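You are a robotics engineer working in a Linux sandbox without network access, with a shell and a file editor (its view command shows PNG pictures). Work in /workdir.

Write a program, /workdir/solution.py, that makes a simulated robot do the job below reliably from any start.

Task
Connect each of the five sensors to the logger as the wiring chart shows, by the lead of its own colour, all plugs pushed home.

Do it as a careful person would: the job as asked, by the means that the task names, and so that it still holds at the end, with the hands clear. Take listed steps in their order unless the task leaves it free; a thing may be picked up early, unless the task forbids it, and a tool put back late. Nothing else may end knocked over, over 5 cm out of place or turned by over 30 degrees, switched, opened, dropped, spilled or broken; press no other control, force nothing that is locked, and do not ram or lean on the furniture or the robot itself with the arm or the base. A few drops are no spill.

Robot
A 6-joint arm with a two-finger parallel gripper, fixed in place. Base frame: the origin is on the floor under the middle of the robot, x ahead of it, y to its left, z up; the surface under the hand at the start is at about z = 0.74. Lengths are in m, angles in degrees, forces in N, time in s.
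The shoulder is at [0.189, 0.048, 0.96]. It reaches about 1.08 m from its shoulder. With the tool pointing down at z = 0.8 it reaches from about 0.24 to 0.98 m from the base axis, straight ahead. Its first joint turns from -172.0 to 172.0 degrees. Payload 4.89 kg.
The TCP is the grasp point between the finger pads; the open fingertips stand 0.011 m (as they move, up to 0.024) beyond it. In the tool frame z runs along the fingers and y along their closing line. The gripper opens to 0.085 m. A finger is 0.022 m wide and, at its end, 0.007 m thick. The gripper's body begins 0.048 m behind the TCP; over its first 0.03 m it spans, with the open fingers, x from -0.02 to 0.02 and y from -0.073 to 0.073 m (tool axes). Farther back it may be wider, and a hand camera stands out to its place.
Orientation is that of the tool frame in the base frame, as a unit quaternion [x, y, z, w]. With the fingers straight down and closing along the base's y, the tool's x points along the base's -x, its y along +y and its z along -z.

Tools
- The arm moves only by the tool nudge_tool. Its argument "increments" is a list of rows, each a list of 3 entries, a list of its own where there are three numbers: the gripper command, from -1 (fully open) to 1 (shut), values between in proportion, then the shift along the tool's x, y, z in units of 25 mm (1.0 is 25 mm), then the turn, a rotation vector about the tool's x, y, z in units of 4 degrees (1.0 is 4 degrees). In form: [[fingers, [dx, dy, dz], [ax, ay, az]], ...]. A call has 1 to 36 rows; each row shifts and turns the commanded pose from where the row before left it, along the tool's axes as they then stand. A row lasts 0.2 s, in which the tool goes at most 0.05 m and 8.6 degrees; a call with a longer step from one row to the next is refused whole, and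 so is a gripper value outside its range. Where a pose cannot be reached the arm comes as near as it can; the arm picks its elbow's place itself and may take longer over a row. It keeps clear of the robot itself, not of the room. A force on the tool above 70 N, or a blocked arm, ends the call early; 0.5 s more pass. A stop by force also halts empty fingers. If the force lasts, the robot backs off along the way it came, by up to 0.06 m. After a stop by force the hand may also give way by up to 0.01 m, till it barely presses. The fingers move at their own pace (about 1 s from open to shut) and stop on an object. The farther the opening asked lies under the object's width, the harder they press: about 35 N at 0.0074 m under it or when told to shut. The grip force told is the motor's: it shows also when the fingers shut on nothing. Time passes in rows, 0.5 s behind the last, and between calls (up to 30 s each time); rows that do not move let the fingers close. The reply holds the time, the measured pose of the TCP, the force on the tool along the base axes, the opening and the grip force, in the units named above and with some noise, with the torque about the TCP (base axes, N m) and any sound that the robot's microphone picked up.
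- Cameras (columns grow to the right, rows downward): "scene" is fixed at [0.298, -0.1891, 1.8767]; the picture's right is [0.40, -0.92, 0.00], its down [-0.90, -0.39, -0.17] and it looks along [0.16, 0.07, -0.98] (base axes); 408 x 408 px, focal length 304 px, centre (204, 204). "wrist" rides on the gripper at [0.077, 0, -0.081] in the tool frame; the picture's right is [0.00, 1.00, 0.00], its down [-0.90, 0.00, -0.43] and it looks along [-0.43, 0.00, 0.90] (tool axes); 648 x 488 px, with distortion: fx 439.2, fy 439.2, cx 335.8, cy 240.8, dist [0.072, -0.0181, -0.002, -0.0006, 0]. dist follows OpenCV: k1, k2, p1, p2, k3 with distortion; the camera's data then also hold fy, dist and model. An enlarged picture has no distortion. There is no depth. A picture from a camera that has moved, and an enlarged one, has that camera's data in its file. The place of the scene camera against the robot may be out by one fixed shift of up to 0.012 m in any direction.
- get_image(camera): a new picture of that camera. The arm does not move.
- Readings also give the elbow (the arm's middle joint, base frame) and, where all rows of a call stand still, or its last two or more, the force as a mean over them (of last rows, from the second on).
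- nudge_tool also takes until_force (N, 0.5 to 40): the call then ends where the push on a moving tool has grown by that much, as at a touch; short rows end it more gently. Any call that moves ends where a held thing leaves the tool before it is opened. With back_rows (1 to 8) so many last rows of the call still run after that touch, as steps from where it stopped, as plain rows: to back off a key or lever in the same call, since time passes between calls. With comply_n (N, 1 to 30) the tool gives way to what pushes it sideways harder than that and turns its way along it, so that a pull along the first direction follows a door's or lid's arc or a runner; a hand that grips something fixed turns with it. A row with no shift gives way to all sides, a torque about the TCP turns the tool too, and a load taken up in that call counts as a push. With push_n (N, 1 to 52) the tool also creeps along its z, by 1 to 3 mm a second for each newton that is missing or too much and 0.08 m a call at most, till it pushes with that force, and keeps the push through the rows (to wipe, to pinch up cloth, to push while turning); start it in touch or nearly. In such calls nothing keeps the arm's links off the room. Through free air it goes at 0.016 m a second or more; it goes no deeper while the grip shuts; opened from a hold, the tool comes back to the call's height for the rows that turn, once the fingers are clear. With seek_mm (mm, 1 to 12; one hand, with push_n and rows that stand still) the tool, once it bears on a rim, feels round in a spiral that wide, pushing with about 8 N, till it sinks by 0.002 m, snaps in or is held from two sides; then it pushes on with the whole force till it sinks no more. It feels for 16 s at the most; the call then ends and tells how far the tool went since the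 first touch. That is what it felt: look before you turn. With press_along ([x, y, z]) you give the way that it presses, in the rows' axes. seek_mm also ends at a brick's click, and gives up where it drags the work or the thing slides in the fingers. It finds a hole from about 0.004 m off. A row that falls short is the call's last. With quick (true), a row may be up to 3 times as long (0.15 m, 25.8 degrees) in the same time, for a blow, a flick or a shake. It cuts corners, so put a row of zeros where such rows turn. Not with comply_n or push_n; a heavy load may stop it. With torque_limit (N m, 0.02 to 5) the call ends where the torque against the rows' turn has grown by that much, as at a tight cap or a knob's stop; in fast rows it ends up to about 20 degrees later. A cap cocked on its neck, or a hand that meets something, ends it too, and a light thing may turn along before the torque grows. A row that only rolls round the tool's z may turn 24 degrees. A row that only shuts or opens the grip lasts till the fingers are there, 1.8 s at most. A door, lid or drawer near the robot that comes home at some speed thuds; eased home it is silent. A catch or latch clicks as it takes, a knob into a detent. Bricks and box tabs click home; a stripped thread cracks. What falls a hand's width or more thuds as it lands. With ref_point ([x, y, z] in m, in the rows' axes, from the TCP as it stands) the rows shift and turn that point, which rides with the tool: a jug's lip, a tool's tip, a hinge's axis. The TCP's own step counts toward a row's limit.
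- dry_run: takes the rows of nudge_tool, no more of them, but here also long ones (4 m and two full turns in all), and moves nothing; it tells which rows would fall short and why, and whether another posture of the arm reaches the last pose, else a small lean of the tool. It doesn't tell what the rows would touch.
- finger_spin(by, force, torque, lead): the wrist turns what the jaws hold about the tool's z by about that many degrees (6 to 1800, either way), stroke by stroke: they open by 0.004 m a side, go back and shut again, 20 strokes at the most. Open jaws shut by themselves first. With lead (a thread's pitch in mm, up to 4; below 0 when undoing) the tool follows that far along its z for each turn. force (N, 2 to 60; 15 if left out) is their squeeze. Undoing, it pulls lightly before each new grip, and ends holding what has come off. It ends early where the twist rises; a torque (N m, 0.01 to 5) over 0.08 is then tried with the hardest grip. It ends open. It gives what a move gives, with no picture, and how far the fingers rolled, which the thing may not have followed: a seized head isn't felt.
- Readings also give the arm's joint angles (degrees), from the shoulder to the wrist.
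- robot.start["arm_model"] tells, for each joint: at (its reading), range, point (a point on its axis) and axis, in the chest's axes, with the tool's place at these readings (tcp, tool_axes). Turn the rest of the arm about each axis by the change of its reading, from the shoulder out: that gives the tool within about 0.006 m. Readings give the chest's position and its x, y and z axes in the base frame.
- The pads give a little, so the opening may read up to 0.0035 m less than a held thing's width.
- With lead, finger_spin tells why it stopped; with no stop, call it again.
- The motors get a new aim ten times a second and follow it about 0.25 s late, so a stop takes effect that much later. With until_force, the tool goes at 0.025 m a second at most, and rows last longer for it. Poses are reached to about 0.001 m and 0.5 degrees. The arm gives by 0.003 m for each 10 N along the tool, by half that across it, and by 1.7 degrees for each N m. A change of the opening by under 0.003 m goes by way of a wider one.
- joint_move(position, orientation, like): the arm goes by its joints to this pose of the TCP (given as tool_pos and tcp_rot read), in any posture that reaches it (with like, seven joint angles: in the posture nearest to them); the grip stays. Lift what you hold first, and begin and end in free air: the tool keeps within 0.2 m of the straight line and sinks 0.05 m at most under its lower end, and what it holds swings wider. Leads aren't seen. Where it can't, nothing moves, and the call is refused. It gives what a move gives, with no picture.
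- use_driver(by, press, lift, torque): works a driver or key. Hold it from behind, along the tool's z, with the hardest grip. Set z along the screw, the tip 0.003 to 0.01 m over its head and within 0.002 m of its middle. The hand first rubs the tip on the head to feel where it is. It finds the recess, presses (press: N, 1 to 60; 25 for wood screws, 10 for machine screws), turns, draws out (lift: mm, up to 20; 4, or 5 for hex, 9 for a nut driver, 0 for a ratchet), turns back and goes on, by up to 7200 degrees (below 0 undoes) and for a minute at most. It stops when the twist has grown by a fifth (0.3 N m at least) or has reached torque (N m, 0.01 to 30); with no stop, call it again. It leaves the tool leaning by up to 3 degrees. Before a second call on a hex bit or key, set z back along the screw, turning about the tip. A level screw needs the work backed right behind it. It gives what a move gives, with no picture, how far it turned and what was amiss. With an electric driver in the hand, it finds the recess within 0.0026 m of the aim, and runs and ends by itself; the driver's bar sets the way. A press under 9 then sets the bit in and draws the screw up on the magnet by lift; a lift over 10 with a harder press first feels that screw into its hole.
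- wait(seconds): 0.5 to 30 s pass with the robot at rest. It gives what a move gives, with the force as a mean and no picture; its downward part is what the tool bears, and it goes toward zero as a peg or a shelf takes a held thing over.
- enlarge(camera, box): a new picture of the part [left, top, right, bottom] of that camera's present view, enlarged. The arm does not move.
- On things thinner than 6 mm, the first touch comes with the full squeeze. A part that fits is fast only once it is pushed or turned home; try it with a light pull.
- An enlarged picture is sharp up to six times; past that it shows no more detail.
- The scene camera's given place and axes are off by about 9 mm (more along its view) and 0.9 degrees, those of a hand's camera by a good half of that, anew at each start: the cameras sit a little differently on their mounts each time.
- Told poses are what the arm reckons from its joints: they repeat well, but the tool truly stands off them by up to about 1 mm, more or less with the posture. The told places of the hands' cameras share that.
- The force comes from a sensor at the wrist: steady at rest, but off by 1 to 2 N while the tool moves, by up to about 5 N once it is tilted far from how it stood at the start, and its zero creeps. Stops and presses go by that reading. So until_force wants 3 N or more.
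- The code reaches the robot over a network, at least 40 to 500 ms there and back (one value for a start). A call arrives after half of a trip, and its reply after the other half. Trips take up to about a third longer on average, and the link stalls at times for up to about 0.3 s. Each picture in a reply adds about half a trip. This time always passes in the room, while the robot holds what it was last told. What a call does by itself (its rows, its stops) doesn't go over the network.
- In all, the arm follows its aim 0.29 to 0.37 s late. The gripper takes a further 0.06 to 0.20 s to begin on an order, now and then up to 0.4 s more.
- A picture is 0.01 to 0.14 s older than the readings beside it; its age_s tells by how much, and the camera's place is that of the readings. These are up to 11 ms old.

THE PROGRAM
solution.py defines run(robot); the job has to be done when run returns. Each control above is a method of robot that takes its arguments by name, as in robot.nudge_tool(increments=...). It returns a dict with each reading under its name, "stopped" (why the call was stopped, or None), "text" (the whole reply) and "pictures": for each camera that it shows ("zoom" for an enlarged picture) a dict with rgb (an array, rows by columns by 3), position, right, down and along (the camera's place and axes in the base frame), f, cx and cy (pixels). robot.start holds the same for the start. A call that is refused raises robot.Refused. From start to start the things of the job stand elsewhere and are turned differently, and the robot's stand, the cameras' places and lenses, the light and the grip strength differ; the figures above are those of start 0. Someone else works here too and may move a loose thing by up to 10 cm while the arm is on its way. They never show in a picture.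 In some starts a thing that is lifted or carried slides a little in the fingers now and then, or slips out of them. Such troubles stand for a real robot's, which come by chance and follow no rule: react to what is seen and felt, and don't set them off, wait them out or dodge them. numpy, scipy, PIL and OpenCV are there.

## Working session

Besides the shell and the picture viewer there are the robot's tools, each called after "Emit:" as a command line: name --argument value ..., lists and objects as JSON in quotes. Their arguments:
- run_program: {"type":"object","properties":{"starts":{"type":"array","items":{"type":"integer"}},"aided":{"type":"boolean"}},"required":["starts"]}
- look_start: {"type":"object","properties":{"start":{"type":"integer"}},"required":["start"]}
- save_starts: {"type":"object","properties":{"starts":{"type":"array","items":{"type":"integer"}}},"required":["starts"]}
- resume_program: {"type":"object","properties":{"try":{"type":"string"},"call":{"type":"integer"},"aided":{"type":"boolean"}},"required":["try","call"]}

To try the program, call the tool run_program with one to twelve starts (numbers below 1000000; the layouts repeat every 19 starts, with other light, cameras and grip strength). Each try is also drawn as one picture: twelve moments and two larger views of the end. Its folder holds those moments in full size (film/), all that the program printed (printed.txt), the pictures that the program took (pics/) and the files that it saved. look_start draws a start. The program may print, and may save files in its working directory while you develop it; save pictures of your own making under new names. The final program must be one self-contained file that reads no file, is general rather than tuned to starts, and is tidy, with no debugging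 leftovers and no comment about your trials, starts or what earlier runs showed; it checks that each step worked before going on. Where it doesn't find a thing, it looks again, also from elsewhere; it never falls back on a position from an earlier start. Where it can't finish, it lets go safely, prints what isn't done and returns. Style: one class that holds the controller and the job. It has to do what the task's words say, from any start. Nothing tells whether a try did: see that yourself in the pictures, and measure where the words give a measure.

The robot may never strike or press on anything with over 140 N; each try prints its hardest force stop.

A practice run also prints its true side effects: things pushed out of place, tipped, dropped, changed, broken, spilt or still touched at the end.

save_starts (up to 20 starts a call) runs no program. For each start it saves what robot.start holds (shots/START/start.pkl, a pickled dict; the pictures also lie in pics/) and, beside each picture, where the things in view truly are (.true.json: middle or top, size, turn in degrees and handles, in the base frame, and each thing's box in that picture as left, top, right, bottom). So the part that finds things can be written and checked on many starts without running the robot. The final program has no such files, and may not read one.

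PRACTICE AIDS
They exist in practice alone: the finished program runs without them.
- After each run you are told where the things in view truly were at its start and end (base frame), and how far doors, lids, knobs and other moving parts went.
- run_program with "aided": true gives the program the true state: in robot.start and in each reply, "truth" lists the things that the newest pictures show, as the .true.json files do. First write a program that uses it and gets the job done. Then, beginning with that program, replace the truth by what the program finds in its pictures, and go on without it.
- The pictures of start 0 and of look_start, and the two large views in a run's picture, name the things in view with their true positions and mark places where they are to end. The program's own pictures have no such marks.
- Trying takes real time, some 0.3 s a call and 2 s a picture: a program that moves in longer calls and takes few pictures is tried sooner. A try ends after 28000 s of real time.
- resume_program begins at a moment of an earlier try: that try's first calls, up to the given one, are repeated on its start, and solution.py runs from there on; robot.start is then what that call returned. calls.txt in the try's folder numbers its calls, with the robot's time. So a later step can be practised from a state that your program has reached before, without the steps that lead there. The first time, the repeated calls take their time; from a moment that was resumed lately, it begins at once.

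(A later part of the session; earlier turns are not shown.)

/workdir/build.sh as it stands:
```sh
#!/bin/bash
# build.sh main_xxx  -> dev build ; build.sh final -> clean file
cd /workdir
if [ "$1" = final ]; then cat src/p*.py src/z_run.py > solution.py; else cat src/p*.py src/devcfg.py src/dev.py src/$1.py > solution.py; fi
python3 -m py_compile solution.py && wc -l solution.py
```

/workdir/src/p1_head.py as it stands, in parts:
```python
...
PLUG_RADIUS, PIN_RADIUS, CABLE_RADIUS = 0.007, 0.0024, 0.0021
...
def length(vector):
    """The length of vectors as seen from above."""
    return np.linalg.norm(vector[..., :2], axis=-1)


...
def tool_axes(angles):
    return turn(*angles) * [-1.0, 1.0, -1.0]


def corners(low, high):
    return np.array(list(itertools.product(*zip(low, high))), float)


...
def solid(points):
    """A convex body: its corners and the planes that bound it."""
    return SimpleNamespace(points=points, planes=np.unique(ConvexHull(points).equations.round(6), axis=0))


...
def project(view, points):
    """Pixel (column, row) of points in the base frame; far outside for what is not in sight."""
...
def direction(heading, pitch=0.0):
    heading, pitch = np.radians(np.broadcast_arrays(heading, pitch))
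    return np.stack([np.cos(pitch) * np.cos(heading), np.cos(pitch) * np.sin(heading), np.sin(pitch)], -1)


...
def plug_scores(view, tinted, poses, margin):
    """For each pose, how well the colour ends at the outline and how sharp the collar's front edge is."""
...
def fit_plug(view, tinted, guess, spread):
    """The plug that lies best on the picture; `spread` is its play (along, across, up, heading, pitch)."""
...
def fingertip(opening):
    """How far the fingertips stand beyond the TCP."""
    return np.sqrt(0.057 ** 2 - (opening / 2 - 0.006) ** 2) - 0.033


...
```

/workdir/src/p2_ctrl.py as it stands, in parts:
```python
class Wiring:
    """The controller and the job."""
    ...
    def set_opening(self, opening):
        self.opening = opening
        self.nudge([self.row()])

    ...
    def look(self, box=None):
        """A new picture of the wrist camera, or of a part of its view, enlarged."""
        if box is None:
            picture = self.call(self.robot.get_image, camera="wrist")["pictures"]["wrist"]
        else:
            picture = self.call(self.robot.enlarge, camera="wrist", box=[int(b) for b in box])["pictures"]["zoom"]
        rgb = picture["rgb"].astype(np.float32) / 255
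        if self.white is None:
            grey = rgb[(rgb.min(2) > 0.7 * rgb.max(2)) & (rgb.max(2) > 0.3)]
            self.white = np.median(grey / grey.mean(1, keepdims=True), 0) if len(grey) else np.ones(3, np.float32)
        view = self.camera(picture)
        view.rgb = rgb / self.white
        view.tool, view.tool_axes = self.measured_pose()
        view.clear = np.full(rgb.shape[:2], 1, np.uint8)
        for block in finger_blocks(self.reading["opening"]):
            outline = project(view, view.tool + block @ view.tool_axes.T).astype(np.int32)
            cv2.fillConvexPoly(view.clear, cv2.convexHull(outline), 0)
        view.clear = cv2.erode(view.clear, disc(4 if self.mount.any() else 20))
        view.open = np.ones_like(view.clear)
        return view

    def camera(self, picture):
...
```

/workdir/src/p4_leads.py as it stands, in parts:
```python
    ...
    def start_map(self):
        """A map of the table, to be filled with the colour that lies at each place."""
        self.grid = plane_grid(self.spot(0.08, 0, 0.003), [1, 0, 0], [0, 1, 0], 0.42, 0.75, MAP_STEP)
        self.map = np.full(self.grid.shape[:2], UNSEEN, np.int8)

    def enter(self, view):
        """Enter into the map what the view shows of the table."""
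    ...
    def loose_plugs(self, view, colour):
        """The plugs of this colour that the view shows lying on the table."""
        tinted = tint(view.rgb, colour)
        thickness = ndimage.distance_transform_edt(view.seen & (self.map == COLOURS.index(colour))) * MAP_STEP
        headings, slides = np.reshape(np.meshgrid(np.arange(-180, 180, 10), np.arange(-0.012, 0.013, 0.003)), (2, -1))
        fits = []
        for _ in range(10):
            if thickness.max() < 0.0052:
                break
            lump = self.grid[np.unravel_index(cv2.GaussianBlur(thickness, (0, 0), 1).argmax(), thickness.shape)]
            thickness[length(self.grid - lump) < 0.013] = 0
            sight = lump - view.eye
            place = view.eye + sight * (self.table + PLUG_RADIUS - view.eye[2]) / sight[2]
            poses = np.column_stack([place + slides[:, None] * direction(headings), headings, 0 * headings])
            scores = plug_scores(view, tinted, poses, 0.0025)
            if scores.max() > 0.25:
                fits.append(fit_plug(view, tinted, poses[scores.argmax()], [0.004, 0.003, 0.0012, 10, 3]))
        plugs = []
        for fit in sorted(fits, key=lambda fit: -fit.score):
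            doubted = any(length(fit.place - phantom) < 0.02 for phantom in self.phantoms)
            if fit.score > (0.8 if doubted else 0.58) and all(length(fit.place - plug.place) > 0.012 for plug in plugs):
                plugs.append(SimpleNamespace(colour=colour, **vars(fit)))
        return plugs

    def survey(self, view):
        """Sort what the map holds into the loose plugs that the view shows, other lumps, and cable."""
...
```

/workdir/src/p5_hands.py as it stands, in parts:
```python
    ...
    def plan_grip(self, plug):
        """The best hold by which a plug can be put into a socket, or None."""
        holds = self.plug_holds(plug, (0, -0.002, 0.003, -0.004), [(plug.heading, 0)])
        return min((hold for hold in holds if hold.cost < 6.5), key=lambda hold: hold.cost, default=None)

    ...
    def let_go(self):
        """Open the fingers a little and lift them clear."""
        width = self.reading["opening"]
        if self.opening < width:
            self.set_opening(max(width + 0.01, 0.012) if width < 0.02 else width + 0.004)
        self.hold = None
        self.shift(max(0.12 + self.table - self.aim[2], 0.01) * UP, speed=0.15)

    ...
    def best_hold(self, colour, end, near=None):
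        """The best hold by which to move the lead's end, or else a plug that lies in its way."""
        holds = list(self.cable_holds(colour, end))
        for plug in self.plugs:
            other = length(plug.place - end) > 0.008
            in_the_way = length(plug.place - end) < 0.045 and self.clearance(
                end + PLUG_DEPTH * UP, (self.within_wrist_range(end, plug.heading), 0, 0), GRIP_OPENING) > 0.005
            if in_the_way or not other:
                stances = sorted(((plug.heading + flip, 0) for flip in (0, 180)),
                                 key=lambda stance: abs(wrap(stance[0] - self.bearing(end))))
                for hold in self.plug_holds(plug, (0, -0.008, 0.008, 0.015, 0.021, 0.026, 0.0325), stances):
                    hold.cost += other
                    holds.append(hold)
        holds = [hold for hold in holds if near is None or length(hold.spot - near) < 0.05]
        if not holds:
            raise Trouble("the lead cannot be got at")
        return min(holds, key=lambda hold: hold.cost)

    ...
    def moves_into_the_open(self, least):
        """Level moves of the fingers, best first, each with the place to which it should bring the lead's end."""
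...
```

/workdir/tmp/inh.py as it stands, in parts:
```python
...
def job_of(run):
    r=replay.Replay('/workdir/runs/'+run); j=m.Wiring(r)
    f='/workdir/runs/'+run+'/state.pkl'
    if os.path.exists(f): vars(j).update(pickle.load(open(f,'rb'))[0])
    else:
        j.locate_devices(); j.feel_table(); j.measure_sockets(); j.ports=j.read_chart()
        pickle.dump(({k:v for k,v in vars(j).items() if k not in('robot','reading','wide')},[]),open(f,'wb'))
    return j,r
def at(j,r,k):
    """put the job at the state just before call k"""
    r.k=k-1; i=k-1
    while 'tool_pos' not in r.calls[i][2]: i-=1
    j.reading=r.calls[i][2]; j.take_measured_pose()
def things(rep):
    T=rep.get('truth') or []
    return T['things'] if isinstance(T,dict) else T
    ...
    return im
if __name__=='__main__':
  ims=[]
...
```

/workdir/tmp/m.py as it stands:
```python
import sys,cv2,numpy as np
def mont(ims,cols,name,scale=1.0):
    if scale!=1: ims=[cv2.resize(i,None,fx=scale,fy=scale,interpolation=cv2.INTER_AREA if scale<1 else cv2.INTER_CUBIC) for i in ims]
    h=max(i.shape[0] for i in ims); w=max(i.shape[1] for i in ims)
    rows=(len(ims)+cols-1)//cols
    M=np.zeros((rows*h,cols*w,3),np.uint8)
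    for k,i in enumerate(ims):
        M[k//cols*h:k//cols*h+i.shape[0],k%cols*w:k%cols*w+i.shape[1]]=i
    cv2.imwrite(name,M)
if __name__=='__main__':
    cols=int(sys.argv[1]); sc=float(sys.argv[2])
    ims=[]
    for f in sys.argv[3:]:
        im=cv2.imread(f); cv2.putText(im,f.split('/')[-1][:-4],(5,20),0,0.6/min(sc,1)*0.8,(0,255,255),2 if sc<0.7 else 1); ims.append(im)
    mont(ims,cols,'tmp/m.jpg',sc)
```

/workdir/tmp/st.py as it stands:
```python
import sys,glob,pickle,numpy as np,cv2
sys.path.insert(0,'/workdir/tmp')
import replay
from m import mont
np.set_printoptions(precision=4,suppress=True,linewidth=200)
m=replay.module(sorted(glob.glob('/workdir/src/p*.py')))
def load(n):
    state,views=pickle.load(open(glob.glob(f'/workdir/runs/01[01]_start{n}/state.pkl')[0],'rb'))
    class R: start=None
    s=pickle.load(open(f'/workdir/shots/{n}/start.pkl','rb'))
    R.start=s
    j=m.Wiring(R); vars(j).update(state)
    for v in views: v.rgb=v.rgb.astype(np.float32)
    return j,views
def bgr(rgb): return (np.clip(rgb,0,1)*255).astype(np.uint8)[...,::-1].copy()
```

```bash
cd /workdir && python3 - <<'E'
p=open('/workdir/src/p5_hands.py').read()
p=p.replace('''        width = self.reading["opening"]
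        if self.opening < width:
            self.set_opening(max(width + 0.01, 0.012) if width < 0.02 else width + 0.004)
''','''        if self.opening == 0:
            self.set_opening(max(self.reading["opening"] + 0.01, 0.014))
''')
open('/workdir/src/p5_hands.py','w').write(p)
E
cat > tmp/hv.py <<'E'
"""hv.py RUN picnums : survey + plans on recorded pictures"""
from inh import *
def pic_calls(r): return [k for k,(n,_,_) in enumerate(r.calls) if n in('get_image','enlarge')]
def seated_at(j,rep):
    j.seated={}
    for name,s in j.sockets.items():
        for t in things(rep):
            if t['name'].endswith('plug') and np.linalg.norm(np.array(t['centre'])-s.place+[0.016,0,0])<0.006:
                j.seated[name]=m.solid(s.place + m.corners((-0.046, -0.008, -0.008), (0, 0.008, 0.008)) @ s.axes.T)
def feet(im,v,h,col):
    ax=m.tool_axes(h.angles); tip=m.fingertip(h.opening)
    for s in(1,-1):
        c=np.array([(-.011,s*h.opening/2,tip),(.011,s*h.opening/2,tip),(.011,s*(h.opening/2+.007),tip),(-.011,s*(h.opening/2+.007),tip)])
        cv2.polylines(im,[(m.project(v,h.place+c@ax.T+0.005*m.UP)*16).astype(np.int32)],True,col,1,cv2.LINE_AA,4)
def prep(run):
    j,r=job_of(run); fresh=m.Wiring(r)
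    for k,v in vars(fresh).items():
        if not hasattr(j,k): setattr(j,k,v)
    j.start_map(); return j,r
if __name__=='__main__':
    j,r=prep(sys.argv[1]); P=pic_calls(r); ims=[]
    import time
    for a in sys.argv[2:]:
        k=P[int(a)-1]; at(j,r,k); seated_at(j,r.calls[k][2]); j.map[:]=m.UNSEEN; j.tried=[]
        t=time.time(); v=j.enter(j.look()); j.survey(v); t1=time.time()-t
        im=bgr(np.clip(v.rgb,0,1)**0.8)
        for pts,col in((j.cables,(255,255,255)),(j.lumps[::3],(0,0,0))):
            for q in m.project(v,pts):
                if 0<=q[0]<648 and 0<=q[1]<488: im[int(q[1]),int(q[0])]=col
        for p in j.plugs:
            g=j.plan_grip(p); s=f'{a} {p.colour} {p.score:.2f} '
            if g: feet(im,v,g,(0,255,0)); s+=f'grip op {g.opening:.4f} rise {g.rise} cost {g.cost:.1f}'
            else:
                try:
                    h=j.best_hold(p.colour,p.place); feet(im,v,h,(255,0,255)); s+=f'hold {h.colour} r {h.radius} op {h.opening:.4f} cost {h.cost:.1f}'
                    j.hold=h; j.aim=h.place; mv,end=j.moves_into_the_open(0.045)[0]; s+=f' move {mv}'
                    cv2.arrowedLine(im,*[tuple(m.project(v,x).astype(int).tolist()) for x in (h.end,end)],(255,0,255),1)
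                except m.Trouble as e: s+=str(e)
            print(s)
        cv2.putText(im,a,(5,30),0,1.0,(0,255,255),2); ims.append(im[:380,80:560] if v.eye[2]<1.0 else im)
    print('survey s',round(t1,2)); mont(ims,3,'m.jpg')
E
cd tmp && python3 hv.py 012_start0 19 23 54 74 82 76
```

```text
19 orange 0.94 hold orange r 0.0021 op 0.0197 cost 3.6 move [-0.046  0.046  0.   ]
19 orange 0.90 grip op 0.0300 rise 0.0045 cost 2.8
23 orange 0.91 grip op 0.0300 rise 0.0045 cost 3.2
23 orange 0.90 hold orange r 0.0021 op 0.0191 cost 3.7 move [-0.0325  0.0563  0.    ]
54 green 0.89 hold green r 0.007 op 0.0300 cost 2.3 move [ 0.0435 -0.0116  0.    ]
54 blue 0.93 hold green r 0.007 op 0.0300 cost 3.3 move [ 0.0435 -0.0116  0.    ]
74 green 0.93 hold blue r 0.0024 op 0.0208 cost 3.3 move [-0.065  0.     0.   ]
74 blue 0.90 hold blue r 0.0024 op 0.0208 cost 2.3 move [-0.065  0.     0.   ]
82 green 0.90 hold green r 0.0024 op 0.0186 cost 2.7 move [0.0318 0.0318 0.    ]
82 blue 0.92 hold blue r 0.0024 op 0.0185 cost 2.6 move [-0.0116 -0.0435  0.    ]
survey s 0.47
```

View /workdir/tmp/m.jpg

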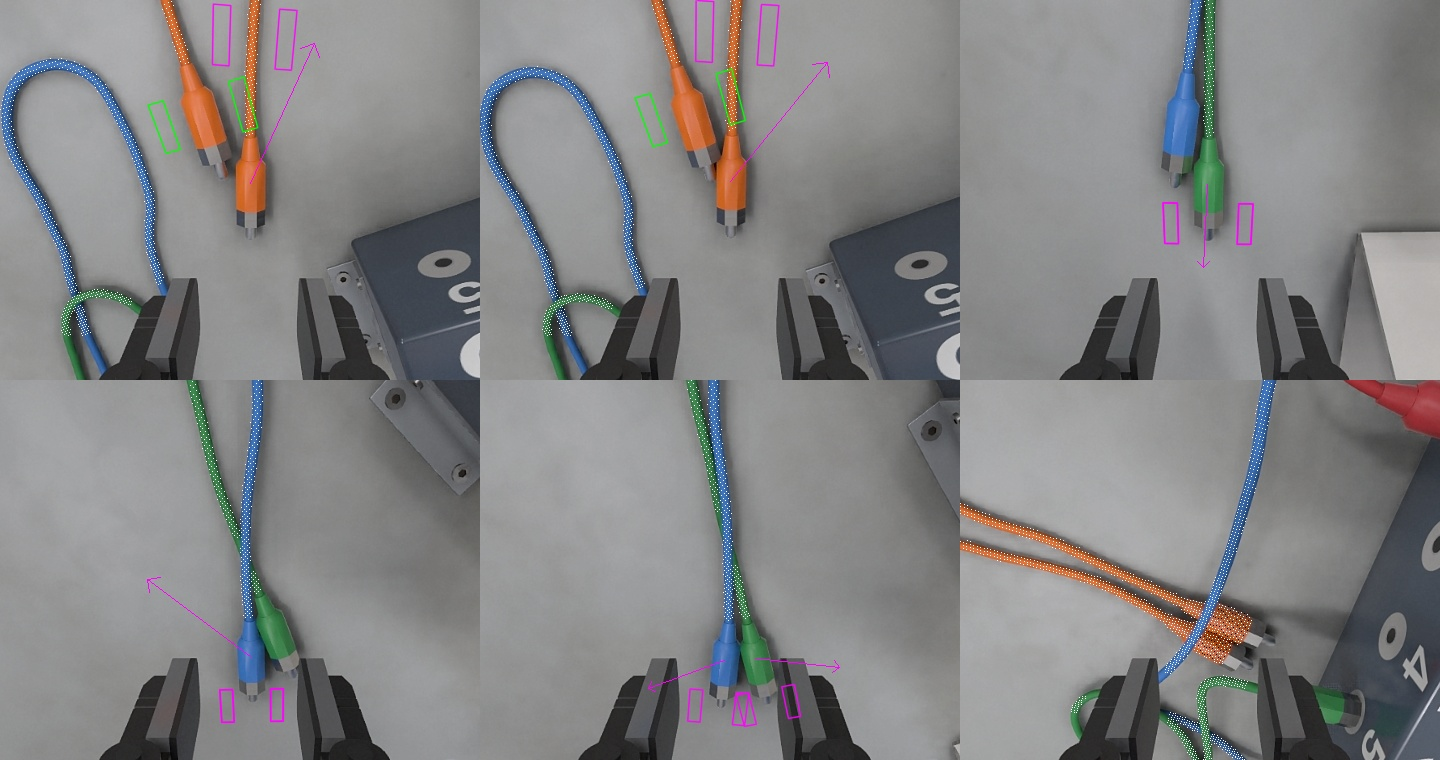

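```bash
cd /workdir && python3 - <<'E'
p=open('/workdir/src/p4_leads.py').read()
old=p[p.index("            lump = self.grid[np.unravel"):p.index("        plugs = []\n        for fit in")]
new='''            lump = self.grid[np.unravel_index(cv2.GaussianBlur(thickness, (0, 0), 1).argmax(), thickness.shape)]
            sides = (-0.007, 0, 0.007) if thickness.max() > 0.009 else (0,)
            thickness[length(self.grid - lump) < 0.013] = 0
            sight = lump - view.eye
            place = view.eye + sight * (self.table + PLUG_RADIUS - view.eye[2]) / sight[2]
            for side in sides:
                places = place + slides[:, None] * direction(headings) + side * direction(headings + 90)
                poses = np.column_stack([places, headings, 0 * headings])
                scores = plug_scores(view, tinted, poses, 0.0025)
                if scores.max() > 0.25:
                    fits.append(fit_plug(view, tinted, poses[scores.argmax()], [0.004, 0.003, 0.0012, 10, 3]))
'''
p=p.replace(old,new)
open('/workdir/src/p4_leads.py','w').write(p)
p=open('/workdir/src/p5_hands.py').read()
p=p.replace("0.026, 0.0325)","0.026, 0.034)")
open('/workdir/src/p5_hands.py','w').write(p)
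E
cd tmp && python3 hv.py 012_start0 72 76 78 80 71 89; cd .. && ./build.sh main_all
```

```text
72 orange 0.76 hold orange r 0.0021 op 0.0133 cost 10.8 move [-0.0324  0.1207  0.    ]
72 orange 0.71 hold orange r 0.0021 op 0.0133 cost 10.7 move [-0.0272  0.1014  0.    ]
76 orange 0.59 hold orange r 0.0024 op 0.0208 cost 4.7 move [-0.    -0.165  0.   ]
78 orange 0.77 hold orange r 0.0021 op 0.0174 cost 5.0 move [0.    0.205 0.   ]
78 orange 0.76 hold orange r 0.0021 op 0.0175 cost 4.9 move [ 0.0634 -0.2367  0.    ]
80 orange 0.74 hold orange r 0.0021 op 0.0168 cost 4.8 move [-0.046  0.046  0.   ]
71 orange 0.68 hold orange r 0.0021 op 0.0136 cost 9.2 move [-0.022   0.0821  0.    ]
71 green 0.86 hold blue r 0.0024 op 0.0208 cost 3.3 move [-0.065  0.     0.   ]
71 blue 0.90 hold blue r 0.0024 op 0.0208 cost 2.3 move [-0.065  0.     0.   ]
89 yellow 0.89 grip op 0.0300 rise 0.001 cost 1.3
survey s 0.42
1448 solution.py
```

Emit:
run_program --starts '[0,2,7,9,10,18]' --aided true

```text
start 0: the program ran to its end; ended at 796 s after 510 calls; force stops 0; side effects: none; picture: runs/013_start0/film.png
truly, at the start (base frame, m): red lead middle [0.649, 0.148, 0.743]; red plug middle [0.772, 0.134, 0.747], turned -72.0 degrees; red plug middle [0.786, 0.092, 0.747], turned -72.0 degrees; blue lead middle [0.521, -0.459, 0.744]; blue plug middle [0.666, -0.487, 0.748], turned -117.0 degrees; blue plug middle [0.655, -0.522, 0.747], turned -111.0 degrees; yellow lead middle [0.587, 0.328, 0.743]; yellow plug middle [0.735, 0.344, 0.747], turned -93.0 degrees; yellow plug middle [0.733, 0.3, 0.747], turned -93.0 degrees; green lead middle [0.63, -0.486, 0.743]; green plug middle [0.778, -0.482, 0.747], turned -100.0 degrees; green plug middle [0.773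, -0.526, 0.747], turned -97.0 degrees; orange lead middle [0.411, -0.36, 0.743]; orange plug middle [0.556, -0.384, 0.747], turned -107.0 degrees; orange plug middle [0.549, -0.404, 0.747], turned -99.0 degrees
truly, at the end (base frame, m): red lead middle [0.428, -0.035, 0.762]; red plug middle [0.524, -0.183, 0.788], turned -90.0 degrees; red plug middle [0.524, 0.118, 0.788], turned -89.0 degrees; blue lead middle [0.421, -0.056, 0.764]; blue plug middle [0.524, -0.144, 0.788], turned -91.0 degrees; blue plug middle [0.524, 0.073, 0.788], turned -87.0 degrees; yellow lead middle [0.418, -0.114, 0.767]; yellow plug middle [0.524, -0.262, 0.788], turned -90.0 degrees; yellow plug middle [0.524, 0.03, 0.788], turned -90.0 degrees; green lead middle [0.439, -0.148, 0.771]; green plug middle [0.523, -0.014, 0.789], turned -89.0 degrees; green plug middle [0.522, -0.301, 0.788], turned -93.0 degrees; orange lead middle [0.384, -0.143, 0.762]; orange plug middle [0.524, -0.058, 0.788], turned -90.0 degrees; orange plug middle [0.524, -0.223, 0.788], turned -90.0 degrees; wiring chart middle [0.859, -0.225, 0.873], turned -102.0 degrees
[] troubles 4 tugs 7

start 2: the program ran to its end; ended at 4760 s after 3042 calls; force stops 0; side effects: none; picture: runs/013_start2/film.png
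truly, at the start (base frame, m): red lead middle [0.665, 0.224, 0.743]; red plug middle [0.815, 0.228, 0.747], turned -101.0 degrees; red plug middle [0.807, 0.185, 0.747], turned -94.0 degrees; blue lead middle [0.816, -0.466, 0.746]; blue plug middle [0.92, -0.365, 0.747], turned -52.0 degrees; blue plug middle [0.947, -0.399, 0.747], turned -52.0 degrees; yellow lead middle [0.582, 0.253, 0.743]; yellow plug middle [0.7, 0.333, 0.747], turned -75.0 degrees; yellow plug middle [0.741, 0.266, 0.748], turned -72.0 degrees; green lead middle [0.714, -0.522, 0.744]; green plug middle [0.856, -0.537, 0.747], turned -105.0 degrees; green plug middle [0.855, -0.582, 0.747], turned -106.0 degrees; orange lead middle [0.691, -0.453, 0.744]; orange plug middle [0.839, -0.43, 0.747], turned -89.0 degrees; orange plug middle [0.834, -0.474, 0.747], turned -94.0 degrees
truly, at the end (base frame, m): red lead middle [0.55, 0.185, 0.743]; red plug middle [0.684, 0.25, 0.747], turned -67.0 degrees; red plug middle [0.691, 0.223, 0.747], turned -71.0 degrees; blue lead middle [0.585, -0.497, 0.744]; blue plug middle [0.741, -0.529, 0.747], turned -99.0 degrees; blue plug middle [0.691, -0.585, 0.747], turned -118.0 degrees; yellow lead middle [0.618, 0.26, 0.744]; yellow plug middle [0.696, 0.38, 0.747], turned -55.0 degrees; yellow plug middle [0.776, 0.306, 0.747], turned -67.0 degrees; green lead middle [0.48, -0.467, 0.74]; green plug middle [0.57, -0.588, 0.747], turned -137.0 degrees; green plug middle [0.611, -0.513, 0.747], turned -105.0 degrees; orange lead middle [0.449, -0.348, 0.729]; orange plug middle [0.592, -0.263, 0.747], turned -76.0 degrees; orange plug middle [0.583, -0.438, 0.747], turned -107.0 degrees
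['the red lead is not in its sensor', 'the red lead is not in port 2', 'the orange lead is not in its sensor', 'the orange lead is not in port 3', 'the yellow lead is not in its sensor', 'the yellow lead is not in port 4', 'the green lead is not in its sensor', 'the green lead is not in port 5', 'the blue lead is not in its sensor', 'the blue lead is not in port 1'] troubles 153 tugs 22

start 7: the program ran to its end; ended at 5387 s after 3022 calls; force stops 0; side effects: none; picture: runs/013_start7/film.png
truly, at the start (base frame, m): red lead middle [0.579, 0.108, 0.767]; red plug middle [0.703, 0.175, 0.747], turned -76.0 degrees; red plug middle [0.713, 0.132, 0.747], turned -76.0 degrees; blue lead middle [0.445, -0.506, 0.743]; blue plug middle [0.591, -0.533, 0.747], turned -109.0 degrees; blue plug middle [0.577, -0.573, 0.747], turned -109.0 degrees; yellow lead middle [0.436, 0.194, 0.743]; yellow plug middle [0.567, 0.265, 0.747], turned -70.0 degrees; yellow plug middle [0.582, 0.223, 0.747], turned -70.0 degrees; green lead middle [0.556, -0.586, 0.743]; green plug middle [0.697, -0.54, 0.747], turned -81.0 degrees; green plug middle [0.704, -0.584, 0.747], turned -81.0 degrees; orange lead middle [0.696, -0.406, 0.77]; orange plug middle [0.673, -0.322, 0.747], turned -85.0 degrees; orange plug middle [0.673, -0.364, 0.747], turned -84.0 degrees
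truly, at the end (base frame, m): red lead middle [0.61, 0.196, 0.745]; red plug middle [0.729, 0.201, 0.747], turned -98.0 degrees; red plug middle [0.742, 0.266, 0.747], turned -75.0 degrees; blue lead middle [0.314, 0.086, 0.736]; blue plug middle [0.44, 0.001, 0.747], turned -124.0 degrees; blue plug middle [0.445, 0.158, 0.747], turned -61.0 degrees; yellow lead middle [0.41, 0.249, 0.744]; yellow plug middle [0.562, 0.277, 0.747], turned -82.0 degrees; yellow plug middle [0.511, 0.333, 0.747], turned -39.0 degrees; green lead middle [0.375, -0.587, 0.743]; green plug middle [0.543, -0.621, 0.747], turned -81.0 degrees; orange lead middle [0.661, -0.567, 0.754]; orange plug middle [0.536, -0.492, 0.747], turned -30.0 degrees; orange plug middle [0.64, -0.606, 0.747], turned -31.0 degrees
['the red lead is not in its sensor', 'the red lead is not in port 2', 'the orange lead is not in its sensor', 'the orange lead is not in port 3', 'the yellow lead is not in its sensor', 'the yellow lead is not in port 4', 'the green lead is not in its sensor', 'the green lead is not in port 5', 'the blue lead is not in its sensor', 'the blue lead is not in port 1'] troubles 135 tugs 42

start 9: the program ran to its end; ended at 747 s after 491 calls; force stops 0; side effects: none; picture: runs/013_start9/film.png
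truly, at the start (base frame, m): red lead middle [0.612, 0.089, 0.743]; red plug middle [0.762, 0.09, 0.747], turned -105.0 degrees; red plug middle [0.751, 0.047, 0.747], turned -105.0 degrees; blue lead middle [0.62, -0.659, 0.743]; blue plug middle [0.747, -0.583, 0.747], turned -68.0 degrees; blue plug middle [0.764, -0.624, 0.747], turned -68.0 degrees; yellow lead middle [0.427, 0.166, 0.743]; yellow plug middle [0.574, 0.182, 0.747], turned -92.0 degrees; yellow plug middle [0.572, 0.138, 0.747], turned -92.0 degrees; green lead middle [0.528, -0.813, 0.743]; green plug middle [0.645, -0.722, 0.747], turned -61.0 degrees; green plug middle [0.667, -0.761, 0.747], turned -61.0 degrees; orange lead middle [0.65, -0.51, 0.743]; orange plug middle [0.791, -0.456, 0.747], turned -87.0 degrees; orange plug middle [0.793, -0.5, 0.747], turned -87.0 degrees
truly, at the end (base frame, m): red lead middle [0.439, -0.185, 0.763]; red plug middle [0.524, -0.032, 0.788], turned -89.0 degrees; red plug middle [0.524, -0.333, 0.788], turned -90.0 degrees; blue lead middle [0.405, -0.185, 0.762]; blue plug middle [0.524, -0.294, 0.788], turned -90.0 degrees; blue plug middle [0.524, -0.076, 0.788], turned -90.0 degrees; yellow lead middle [0.436, -0.262, 0.766]; yellow plug middle [0.524, -0.412, 0.788], turned -92.0 degrees; yellow plug middle [0.524, -0.12, 0.787], turned -90.0 degrees; green lead middle [0.42, -0.308, 0.767]; green plug middle [0.524, -0.452, 0.788], turned -92.0 degrees; green plug middle [0.524, -0.164, 0.788], turned -90.0 degrees; orange lead middle [0.473, -0.278, 0.762]; orange plug middle [0.523, -0.208, 0.788], turned -90.0 degrees; orange plug middle [0.522, -0.373, 0.788], turned -91.0 degrees; wiring chart middle [0.787, -0.208, 0.873], turned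 -90.0 degrees
[] troubles 2 tugs 8

start 10: the program ran to its end; ended at 1121 s after 642 calls; force stops 0; side effects: none; picture: runs/013_start10/film.png
truly, at the start (base frame, m): red lead middle [0.601, 0.179, 0.743]; red plug middle [0.741, 0.227, 0.747], turned -79.0 degrees; red plug middle [0.749, 0.184, 0.747], turned -80.0 degrees; blue lead middle [0.7, -0.459, 0.743]; blue plug middle [0.847, -0.476, 0.747], turned -106.0 degrees; blue plug middle [0.836, -0.519, 0.747], turned -101.0 degrees; yellow lead middle [0.654, 0.325, 0.743]; yellow plug middle [0.802, 0.32, 0.747], turned -100.0 degrees; yellow plug middle [0.794, 0.277, 0.747], turned -100.0 degrees; green lead middle [0.649, -0.592, 0.743]; green plug middle [0.797, -0.591, 0.747], turned -98.0 degrees; green plug middle [0.791, -0.635, 0.747], turned -98.0 degrees; orange lead middle [0.598, -0.441, 0.745]; orange plug middle [0.742, -0.399, 0.747], turned -79.0 degrees; orange plug middle [0.741, -0.425, 0.747], turned -72.0 degrees
truly, at the end (base frame, m): red lead middle [0.48, 0.096, 0.753]; red plug middle [0.59, 0.172, 0.747], turned -72.0 degrees; red plug middle [0.624, 0.118, 0.787], turned -90.0 degrees; blue lead middle [0.504, -0.037, 0.762]; blue plug middle [0.624, -0.144, 0.787], turned -90.0 degrees; blue plug middle [0.623, 0.074, 0.788], turned -90.0 degrees; yellow lead middle [0.532, -0.119, 0.773]; yellow plug middle [0.622, 0.029, 0.787], turned -87.0 degrees; yellow plug middle [0.624, -0.262, 0.788], turned -90.0 degrees; green lead middle [0.516, -0.16, 0.769]; green plug middle [0.624, -0.302, 0.788], turned -90.0 degrees; green plug middle [0.624, -0.014, 0.788], turned -90.0 degrees; orange lead middle [0.497, -0.14, 0.757]; orange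 plug middle [0.624, -0.223, 0.788], turned -90.0 degrees; orange plug middle [0.624, -0.058, 0.788], turned -90.0 degrees; wiring chart middle [0.884, -0.126, 0.873], turned -87.0 degrees
['the red lead is not in port 2'] troubles 31 tugs 7

start 18: the program ran to its end; ended at 578 s after 375 calls; force stops 0; side effects: none; picture: runs/013_start18/film.png
truly, at the start (base frame, m): red lead middle [0.555, 0.064, 0.743]; red plug middle [0.687, 0.072, 0.747], turned -70.0 degrees; red plug middle [0.701, 0.03, 0.747], turned -71.0 degrees; blue lead middle [0.593, -0.606, 0.743]; blue plug middle [0.734, -0.561, 0.747], turned -81.0 degrees; blue plug middle [0.741, -0.605, 0.747], turned -81.0 degrees; yellow lead middle [0.521, 0.158, 0.743]; yellow plug middle [0.669, 0.165, 0.747], turned -96.0 degrees; yellow plug middle [0.665, 0.121, 0.747], turned -96.0 degrees; green lead middle [0.482, -0.683, 0.743]; green plug middle [0.63, -0.685, 0.747], turned -99.0 degrees; green plug middle [0.623, -0.729, 0.747], turned -99.0 degrees; orange lead middle [0.593, -0.302, 0.756]; orange plug middle [0.64, -0.412, 0.747], turned -128.0 degrees; orange plug middle [0.613, -0.446, 0.747], turned -128.0 degrees; wiring chart middle [0.832, -0.315, 0.873], turned -90.0 degrees
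truly, at the end (base frame, m): red lead middle [0.376, -0.132, 0.764]; red plug middle [0.474, -0.283, 0.788], turned -90.0 degrees; red plug middle [0.474, 0.018, 0.788], turned -90.0 degrees; blue lead middle [0.344, -0.157, 0.779]; blue plug middle [0.474, -0.244, 0.788], turned -90.0 degrees; blue plug middle [0.474, -0.026, 0.788], turned -90.0 degrees; yellow lead middle [0.364, -0.209, 0.77]; yellow plug middle [0.474, -0.362, 0.788], turned -90.0 degrees; yellow plug middle [0.473, -0.07, 0.787], turned -90.0 degrees; green lead middle [0.368, -0.258, 0.771]; green plug middle [0.473, -0.402, 0.789], turned -90.0 degrees; green plug middle [0.474, -0.114, 0.788], turned -90.0 degrees; orange lead middle [0.383, -0.218, 0.77]; orange plug middle [0.474, -0.323, 0.788], turned -90.0 degrees; orange plug middle [0.474, -0.158, 0.788], turned -90.0 degrees; wiring chart middle [0.832, -0.315, 0.873], turned -90.0 degrees
[] troubles 0 tugs 1
```

```bash
cd /workdir; for s in 0 2 7 9 10 18; do echo "== $s"; grep PRINT runs/013_start$s/log.txt | sort | uniq -c | sort -rn; done; awk '/^> connect_one_end/{n++} n>=3 && n<=4' runs/013_start2/log.txt | cut -c1-220 | head -60
```

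```text
== 0
      4 PRINT wrapped: the fingers met something on their way down
== 2
    153 PRINT wrapped: the robot refused: 505 is not a number from 0 to 488
== 7
    129 PRINT wrapped: the robot refused: 489 is not a number from 0 to 488
      2 PRINT wrapped: the plug is not where it was seen
      2 PRINT wrapped: the fingers met something on their way down
      2 PRINT wrapped: the fingers did not shut on the lead alone
== 9
      1 PRINT wrapped: the lead cannot be got at
      1 PRINT wrapped: the fingers met something on their way down
== 10
     29 PRINT wrapped: the lead cannot be got at
      1 PRINT wrapped: the lead caught on something
      1 PRINT wrapped: the fingers did not shut on the lead alone
== 18
> connect_one_end [red] 
    #68 nudge_tool 7  t 104.2 [0.758  0.2035 1.0628] F [-0.98 -0.3   0.58] op 0.0848 0 
    #69 get_image pic20
< search [red] = [{colour=red place=[0.8007 0.2015 0.7473] heading=4.432 pitch=-0.1649 score=0.8866}, {colour=red place=[0.8249 0.2421 0.7473] heading=-5.561 pitch=0.4692 score=0.8578}] (1.1s)
    #70 nudge_tool 7  t 107.6 [0.8112 0.2023 0.8601] F [-0.05  0.12 -0.1 ] op 0.0304 0 
    #71 get_image pic21
< look_closely [{colour=red place=[0.8007 0.2015 0.7473] heading=4.432 pitch=-0.1649 score=0.8866}] = {colour=red place=[0.8004 0.2022 0.7482] heading=4.501 pitch=0.8608 score=0.8857} (0.8s)
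> take_hold [{colour=red spot=[0.8004 0.2022 0.7482] end=[0.8004 0.2022 0.7482] radius=0.007 place=[0.8004 0.2022 0.7633] angles=[4.501 0.    0.   ] opening=0.03 rise=0.001 cost=1.343}] 
    #72 nudge_tool 4  t 110.2 [0.7999 0.2019 0.8132] F [-0.06  0.44  0.29] op 0.0304 0.1 
    #73 nudge_tool 10 {until_force:4} t 113 [0.8004 0.202  0.7691] F [0.  0.3 0. ] op 0.0304 0.1 
    #74 nudge_tool 7 {until_force:4} t 114.9 [0.7999 0.2019 0.7632] F [0.  0.  0.7] op 0.0304 0.1 stopped in row 7: the force on the tool changed by as much as was asked; the commanded pose now lies on the row's line, as
    #75 nudge_tool 2  t 116.1 [0.7999 0.202  0.7643] F [ 0.4 -0.3  0.3] op 0.0304 0 
    #76 nudge_tool 1  t 117.9 [0.7999 0.202  0.7644] F [ 0.76 -0.16  0.54] op 0.014 41.7 
    #77 nudge_tool 3  t 119.3 [0.8006 0.2018 0.8041] F [-0.6 -0.1  0.5] op 0.014 42.4 
PRINT wrapped: the robot refused: 505 is not a number from 0 to 488
> put_down [] 
    #78 nudge_tool 1  t 120.4 [0.8006 0.2018 0.8039] F [-0.84  0.07  0.54] op 0.014 41.9 
    #79 nudge_tool 3  t 121.8 [0.7661 0.2215 0.8045] F [-0.3  0.1 -0.1] op 0.014 41.8 
    #80 nudge_tool 2  t 123 [0.7659 0.2218 0.7797] F [-0.6 -0.3  0.4] op 0.014 41.3 
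    #81 nudge_tool 4 {until_force:4} t 124.6 [0.7652 0.2219 0.7656] F [-0.4  0.   0.5] op 0.0136 41.7 
    #82 nudge_tool 1  t 125.8 [0.7653 0.2219 0.7656] F [-0.24  0.    0.61] op 0.0236 0.1 
    #83 nudge_tool 5  t 127.6 [0.7653 0.2222 0.86  ] F [-0.3  0.   0.1] op 0.0236 0 
> connect_one_end [red] 
    #84 nudge_tool 7  t 129.8 [0.7314 0.2226 1.0623] F [-1.02  0.27  0.7 ] op 0.0852 0 
    #85 get_image pic22
< search [red] = [{colour=red place=[0.8236 0.2416 0.7474] heading=-2.967 pitch=0.6614 score=0.8632}, {colour=red place=[0.784  0.2189 0.7474] heading=18.99 pitch=0.2721 score=0.861}] (1.1s)
    #86 nudge_tool 7  t 133.2 [0.8344 0.2411 0.8599] F [ 0.49  0.6  -0.02] op 0.03 0.1 
    #87 get_image pic23
< look_closely [{colour=red place=[0.8236 0.2416 0.7474] heading=-2.967 pitch=0.6614 score=0.8632}] = {colour=red place=[0.8224 0.2422 0.7482] heading=-3.518 pitch=0.8498 score=0.8663} (0.5s)
    #88 nudge_tool 5  t 135.8 [0.7925 0.2232 0.8602] F [ 0.03 -0.39  0.21] op 0.03 0 
    #89 get_image pic24
< look_closely [{colour=red place=[0.783  0.2194 0.7481] heading=17.98 pitch=-0.3341 score=0.9252}] = {colour=red place=[0.7836 0.2188 0.7484] heading=18.09 pitch=1.129 score=0.8923} (1.0s)
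> take_hold [{colour=red spot=[0.7798 0.2176 0.7484] end=[0.7836 0.2188 0.7484] radius=0.007 place=[0.7803 0.2158 0.7636] angles=[18.0928  0.      0.    ] opening=0.02627 rise=0.001 cost=2.596}] 
    #90 nudge_tool 4  t 138.6 [0.7804 0.2154 0.8134] F [-0.08 -0.08  0.1 ] op 0.026 0.1 
    #91 nudge_tool 10 {until_force:4} t 141.4 [0.7807 0.2154 0.7697] F [-0.7 -0.3  0.3] op 0.026 0.1 
    #92 nudge_tool 7 {until_force:4} t 143.6 [0.7806 0.2154 0.7635] F [-0.3 -0.6  1.5] op 0.026 0 stopped in row 7: the force on the tool changed by as much as was asked; the commanded pose now lies on the row's line, as
    #93 nudge_tool 2  t 144.8 [0.7806 0.2155 0.7646] F [-0.7 -0.3  0.8] op 0.026 0.1 
    #94 nudge_tool 1  t 146.4 [0.7806 0.2155 0.7646] F [-0.63 -0.24  0.71] op 0.014 41.9 
    #95 nudge_tool 3  t 147.8 [0.7806 0.2151 0.8046] F [-0.5  0.1 -0.3] op 0.014 42.3 
PRINT wrapped: the robot refused: 505 is not a number from 0 to 488
> put_down [] 
    #96 nudge_tool 1  t 148.9 [0.7806 0.2151 0.8045] F [-0.4  0.2 -0.5] op 0.014 41.9 
    #97 nudge_tool 2  t 150.1 [0.7612 0.2206 0.8045] F [0.4 0.2 0.1] op 0.014 41.5 
    #98 nudge_tool 2  t 151.3 [0.7611 0.2205 0.7791] F [-0.1 -0.5  0.1] op 0.014 41.4 
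    #99 nudge_tool 4 {until_force:4} t 152.9 [0.7612 0.2207 0.7653] F [-0.1  0.   0.7] op 0.014 42 
    #100 nudge_tool 1  t 154.1 [0.7612 0.2207 0.7653] F [-0.27  0.21  0.9 ] op 0.0244 0 
    #101 nudge_tool 5  t 155.9 [0.7613 0.2208 0.8604] F [-0.6 -0.3  0.3] op 0.0244 0.1 
```

```bash
cd /workdir
cd tmp && python3 - <<'E'
from st import *
for n in range(19):
    s=pickle.load(open(f'/workdir/shots/{n}/start.pkl','rb'))
    class R: start=s
    j=m.Wiring(R); w=j.wide
    print(n,w['rgb'].shape,round(w['f']),round(w['cx']),round(w['cy']),j.told_eye.round(4),j.told_axes[:,2].round(3),m.project(j.camera(w),j.wide_spot).round())
E
cd ..; grep -v '^    #' runs/013_start10/log.txt | awk '/^> connect_one_end \[red/{n++} n>=1 && n<=5' | cut -c1-200 | head -50
```

```text
0 (488, 648, 3) 439 336 241 [ 0.0771 -0.0006 -0.0819] [-0.43  -0.001  0.903] [338. 358.]
1 (488, 648, 3) 439 336 241 [ 0.0773 -0.0002 -0.0823] [-0.429  0.     0.903] [336. 358.]
2 (488, 648, 3) 439 336 241 [ 0.0771  0.     -0.082 ] [-0.43   0.002  0.903] [335. 358.]
3 (488, 648, 3) 439 336 241 [ 0.0772 -0.0002 -0.0819] [-0.43   0.001  0.903] [336. 358.]
4 (488, 648, 3) 439 336 241 [ 0.0771  0.0001 -0.0818] [-0.432 -0.001  0.902] [335. 357.]
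5 (488, 648, 3) 439 336 241 [ 0.0776 -0.0001 -0.082 ] [-0.43  -0.001  0.903] [336. 359.]
6 (488, 648, 3) 439 336 241 [ 0.0771 -0.0003 -0.082 ] [-0.43   0.001  0.903] [336. 358.]
7 (488, 648, 3) 439 336 241 [ 0.0767 -0.0004 -0.0823] [-0.429  0.001  0.903] [337. 356.]
8 (488, 648, 3) 439 336 241 [ 0.0766 -0.0004 -0.0825] [-0.429  0.     0.903] [336. 356.]
9 (488, 648, 3) 439 336 241 [ 0.0772 -0.0006 -0.0817] [-0.431 -0.001  0.903] [338. 359.]
10 (488, 648, 3) 439 336 241 [ 0.077   0.0003 -0.0823] [-0.428 -0.001  0.904] [335. 358.]
11 (488, 648, 3) 439 336 241 [ 0.0762  0.0004 -0.0821] [-0.43   0.001  0.903] [333. 355.]
12 (488, 648, 3) 439 336 241 [ 0.0764  0.0001 -0.0821] [-0.429 -0.     0.903] [335. 356.]
13 (488, 648, 3) 439 336 241 [ 0.0769  0.0006 -0.0822] [-0.43  -0.001  0.903] [334. 357.]
14 (488, 648, 3) 439 336 241 [ 0.0764 -0.0002 -0.0818] [-0.431 -0.002  0.902] [337. 356.]
15 (488, 648, 3) 439 336 241 [ 0.0725  0.0005 -0.0721] [-0.431  0.002  0.902] [333. 369.]
16 (488, 648, 3) 439 336 241 [ 0.0766  0.0005 -0.0822] [-0.431  0.     0.902] [334. 356.]
17 (488, 648, 3) 439 336 241 [ 0.0765  0.0002 -0.0819] [-0.431 -0.001  0.902] [335. 356.]
18 (488, 648, 3) 439 336 241 [ 0.0765 -0.0002 -0.0816] [-0.43   0.001  0.903] [336. 357.]
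> connect_one_end [red] 
< search [red] = [{colour=red place=[0.7359 0.2271 0.7474] heading=9.95 pitch=0.6346 score=0.9163}, {colour=red place=[0.7437 0.1837 0.7474] heading=9.494 pitch=0.8184 score=0.8666}] (1.2s)
< look_closely [{colour=red place=[0.7359 0.2271 0.7474] heading=9.95 pitch=0.6346 score=0.9163}] = {colour=red place=[0.7366 0.2277 0.7479] heading=10.49 pitch=0.3879 score=0.9027} (0.9s)
> take_hold [{colour=red spot=[0.7366 0.2277 0.7479] end=[0.7366 0.2277 0.7479] radius=0.007 place=[0.7366 0.2277 0.7633] angles=[10.4896  0.      0.    ] opening=0.03 rise=0.001 cost=1.292}] 
< held_plug [] = [{place=[0.7361 0.2276 0.7886] heading=9.956 pitch=0.8126 score=0.8949 offset=[-0.0004  0.0004 -0.0153] tilt=[-0.4847  0.6881  0.    ]}, <view 18>] (0.2s)
> carry [{place=[0.6396 0.1192 0.7878] heading=-0.2615}] 
> insert [{place=[0.6396 0.1192 0.7878] heading=-0.2615}] 
< held_plug [] = [{place=[0.5935 0.1195 0.79  ] heading=-0.6712 pitch=1.177 score=0.9394 offset=[-0.0002  0.0006 -0.0158] tilt=[-0.4097  1.1773  0.    ]}, <view 19>] (0.3s)
< line_up [{place=[0.6396 0.1192 0.7878] heading=-0.2615}] = [0.6098 0.1183 0.8036] (0.3s)
< insert  = True (0.3s)
> connect_one_end [red] 
< search [red] = [{colour=red place=[0.5935 0.1502 0.7472] heading=37.85 pitch=0.2112 score=0.9058}] (1.0s)
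< look_closely [{colour=red place=[0.5935 0.1502 0.7472] heading=37.85 pitch=0.2112 score=0.9058}] = {colour=red place=[0.5945 0.1509 0.7475] heading=38.47 pitch=-0.382 score=0.9179} (0.4s)
> loosen [red, [0.5945 0.1509 0.7475]] 
PRINT wrapped: the lead cannot be got at
> connect_one_end [red] 
< search [red] = [{colour=red place=[0.5938 0.1501 0.7473] heading=37.52 pitch=-0.1293 score=0.8873}] (0.9s)
< look_closely [{colour=red place=[0.5938 0.1501 0.7473] heading=37.52 pitch=-0.1293 score=0.8873}] = {colour=red place=[0.5944 0.1508 0.7476] heading=38.46 pitch=-0.19 score=0.917} (0.3s)
> loosen [red, [0.5944 0.1508 0.7476]] 
< best_hold [red, [0.5944 0.1508 0.7476]] = {colour=red spot=[0.4882 0.1084 0.7431] end=[0.5944 0.1508 0.7476] radius=0.0021 place=[0.4882 0.1084 0.7639] angles=[1.4931 0.     0.    ] opening=0.02007 
< best_hold [red, [0.5944 0.1508 0.7476], [0.4882 0.1084 0.7431]] = {colour=red spot=[0.4935 0.1105 0.7431] end=[0.5944 0.1508 0.7476] radius=0.0021 place=[0.4935 0.1107 0.7639] angles=[3.2772 0.     
> take_hold [{colour=red spot=[0.4935 0.1105 0.7431] end=[0.5944 0.1508 0.7476] radius=0.0021 place=[0.4935 0.1107 0.7639] angles=[3.2772 0.     0.    ] opening=0.01982 rise=0.001 cost=4.766}] 
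> put_down [0.045] 
PRINT wrapped: the lead caught on something
> put_down [] 
> connect_one_end [red] 
< search [red] = [{colour=red place=[0.6056 0.1483 0.7472] heading=60.23 pitch=-0.03531 score=0.8746}] (0.6s)
< look_closely [{colour=red place=[0.6056 0.1483 0.7472] heading=60.23 pitch=-0.03531 score=0.8746}] = {colour=red place=[0.6062 0.1484 0.7477] heading=58.31 pitch=-0.2086 score=0.8609} (0.3s)
> loosen [red, [0.6062 0.1484 0.7477]] 
< best_hold [red, [0.6062 0.1484 0.7477]] = {colour=red spot=[0.5163 0.0287 0.7431] end=[0.6062 0.1484 0.7477] radius=0.0021 place=[0.5163 0.0287 0.7639] angles=[48.7311  0.      0.    ] opening=0.020
< best_hold [red, [0.6062 0.1484 0.7477], [0.5163 0.0287 0.7431]] = {colour=red spot=[0.5023 0.0658 0.7431] end=[0.6062 0.1484 0.7477] radius=0.0021 place=[0.5023 0.0658 0.7639] angles=[31.9978  0.   
> take_hold [{colour=red spot=[0.5023 0.0658 0.7431] end=[0.6062 0.1484 0.7477] radius=0.0021 place=[0.5023 0.0658 0.7639] angles=[31.9978  0.      0.    ] opening=0.0202 rise=0.001 cost=5.318}] 
PRINT wrapped: the fingers did not shut on the lead alone
> connect_one_end [red] 
< search [red] = [{colour=red place=[0.6055 0.148  0.7473] heading=54.22 pitch=0.3332 score=0.9008}] (1.4s)
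< look_closely [{colour=red place=[0.6055 0.148  0.7473] heading=54.22 pitch=0.3332 score=0.9008}] = {colour=red place=[0.6059 0.1477 0.7481] heading=54.64 pitch=-0.2688 score=0.9105} (0.5s)
> loosen [red, [0.6059 0.1477 0.7481]] 
< best_hold [red, [0.6059 0.1477 0.7481]] = {colour=red spot=[0.4793 0.048  0.7431] end=[0.6059 0.1477 0.7481] radius=0.0021 place=[0.4793 0.048  0.7639] angles=[19.4682  0.      0.    ] opening=0.020
< best_hold [red, [0.6059 0.1477 0.7481], [0.4793 0.048  0.7431]] = {colour=red spot=[0.4879 0.0525 0.7431] end=[0.6059 0.1477 0.7481] radius=0.0021 place=[0.4878 0.0528 0.7639] angles=[25.0825  0.   
> take_hold [{colour=red spot=[0.4879 0.0525 0.7431] end=[0.6059 0.1477 0.7481] radius=0.0021 place=[0.4878 0.0528 0.7639] angles=[25.0825  0.      0.    ] opening=0.01966 rise=0.001 cost=5.863}] 
> put_down [0.075] 
> inspect [] 
< gap_at [<view 31>, red, red] = None (0.1s)
< gap_at [<view 32>, red, red] = None (0.1s)
< gap_at [<view 33>, red, red] = None (0.1s)
< inspect  = False (0.4s)
```

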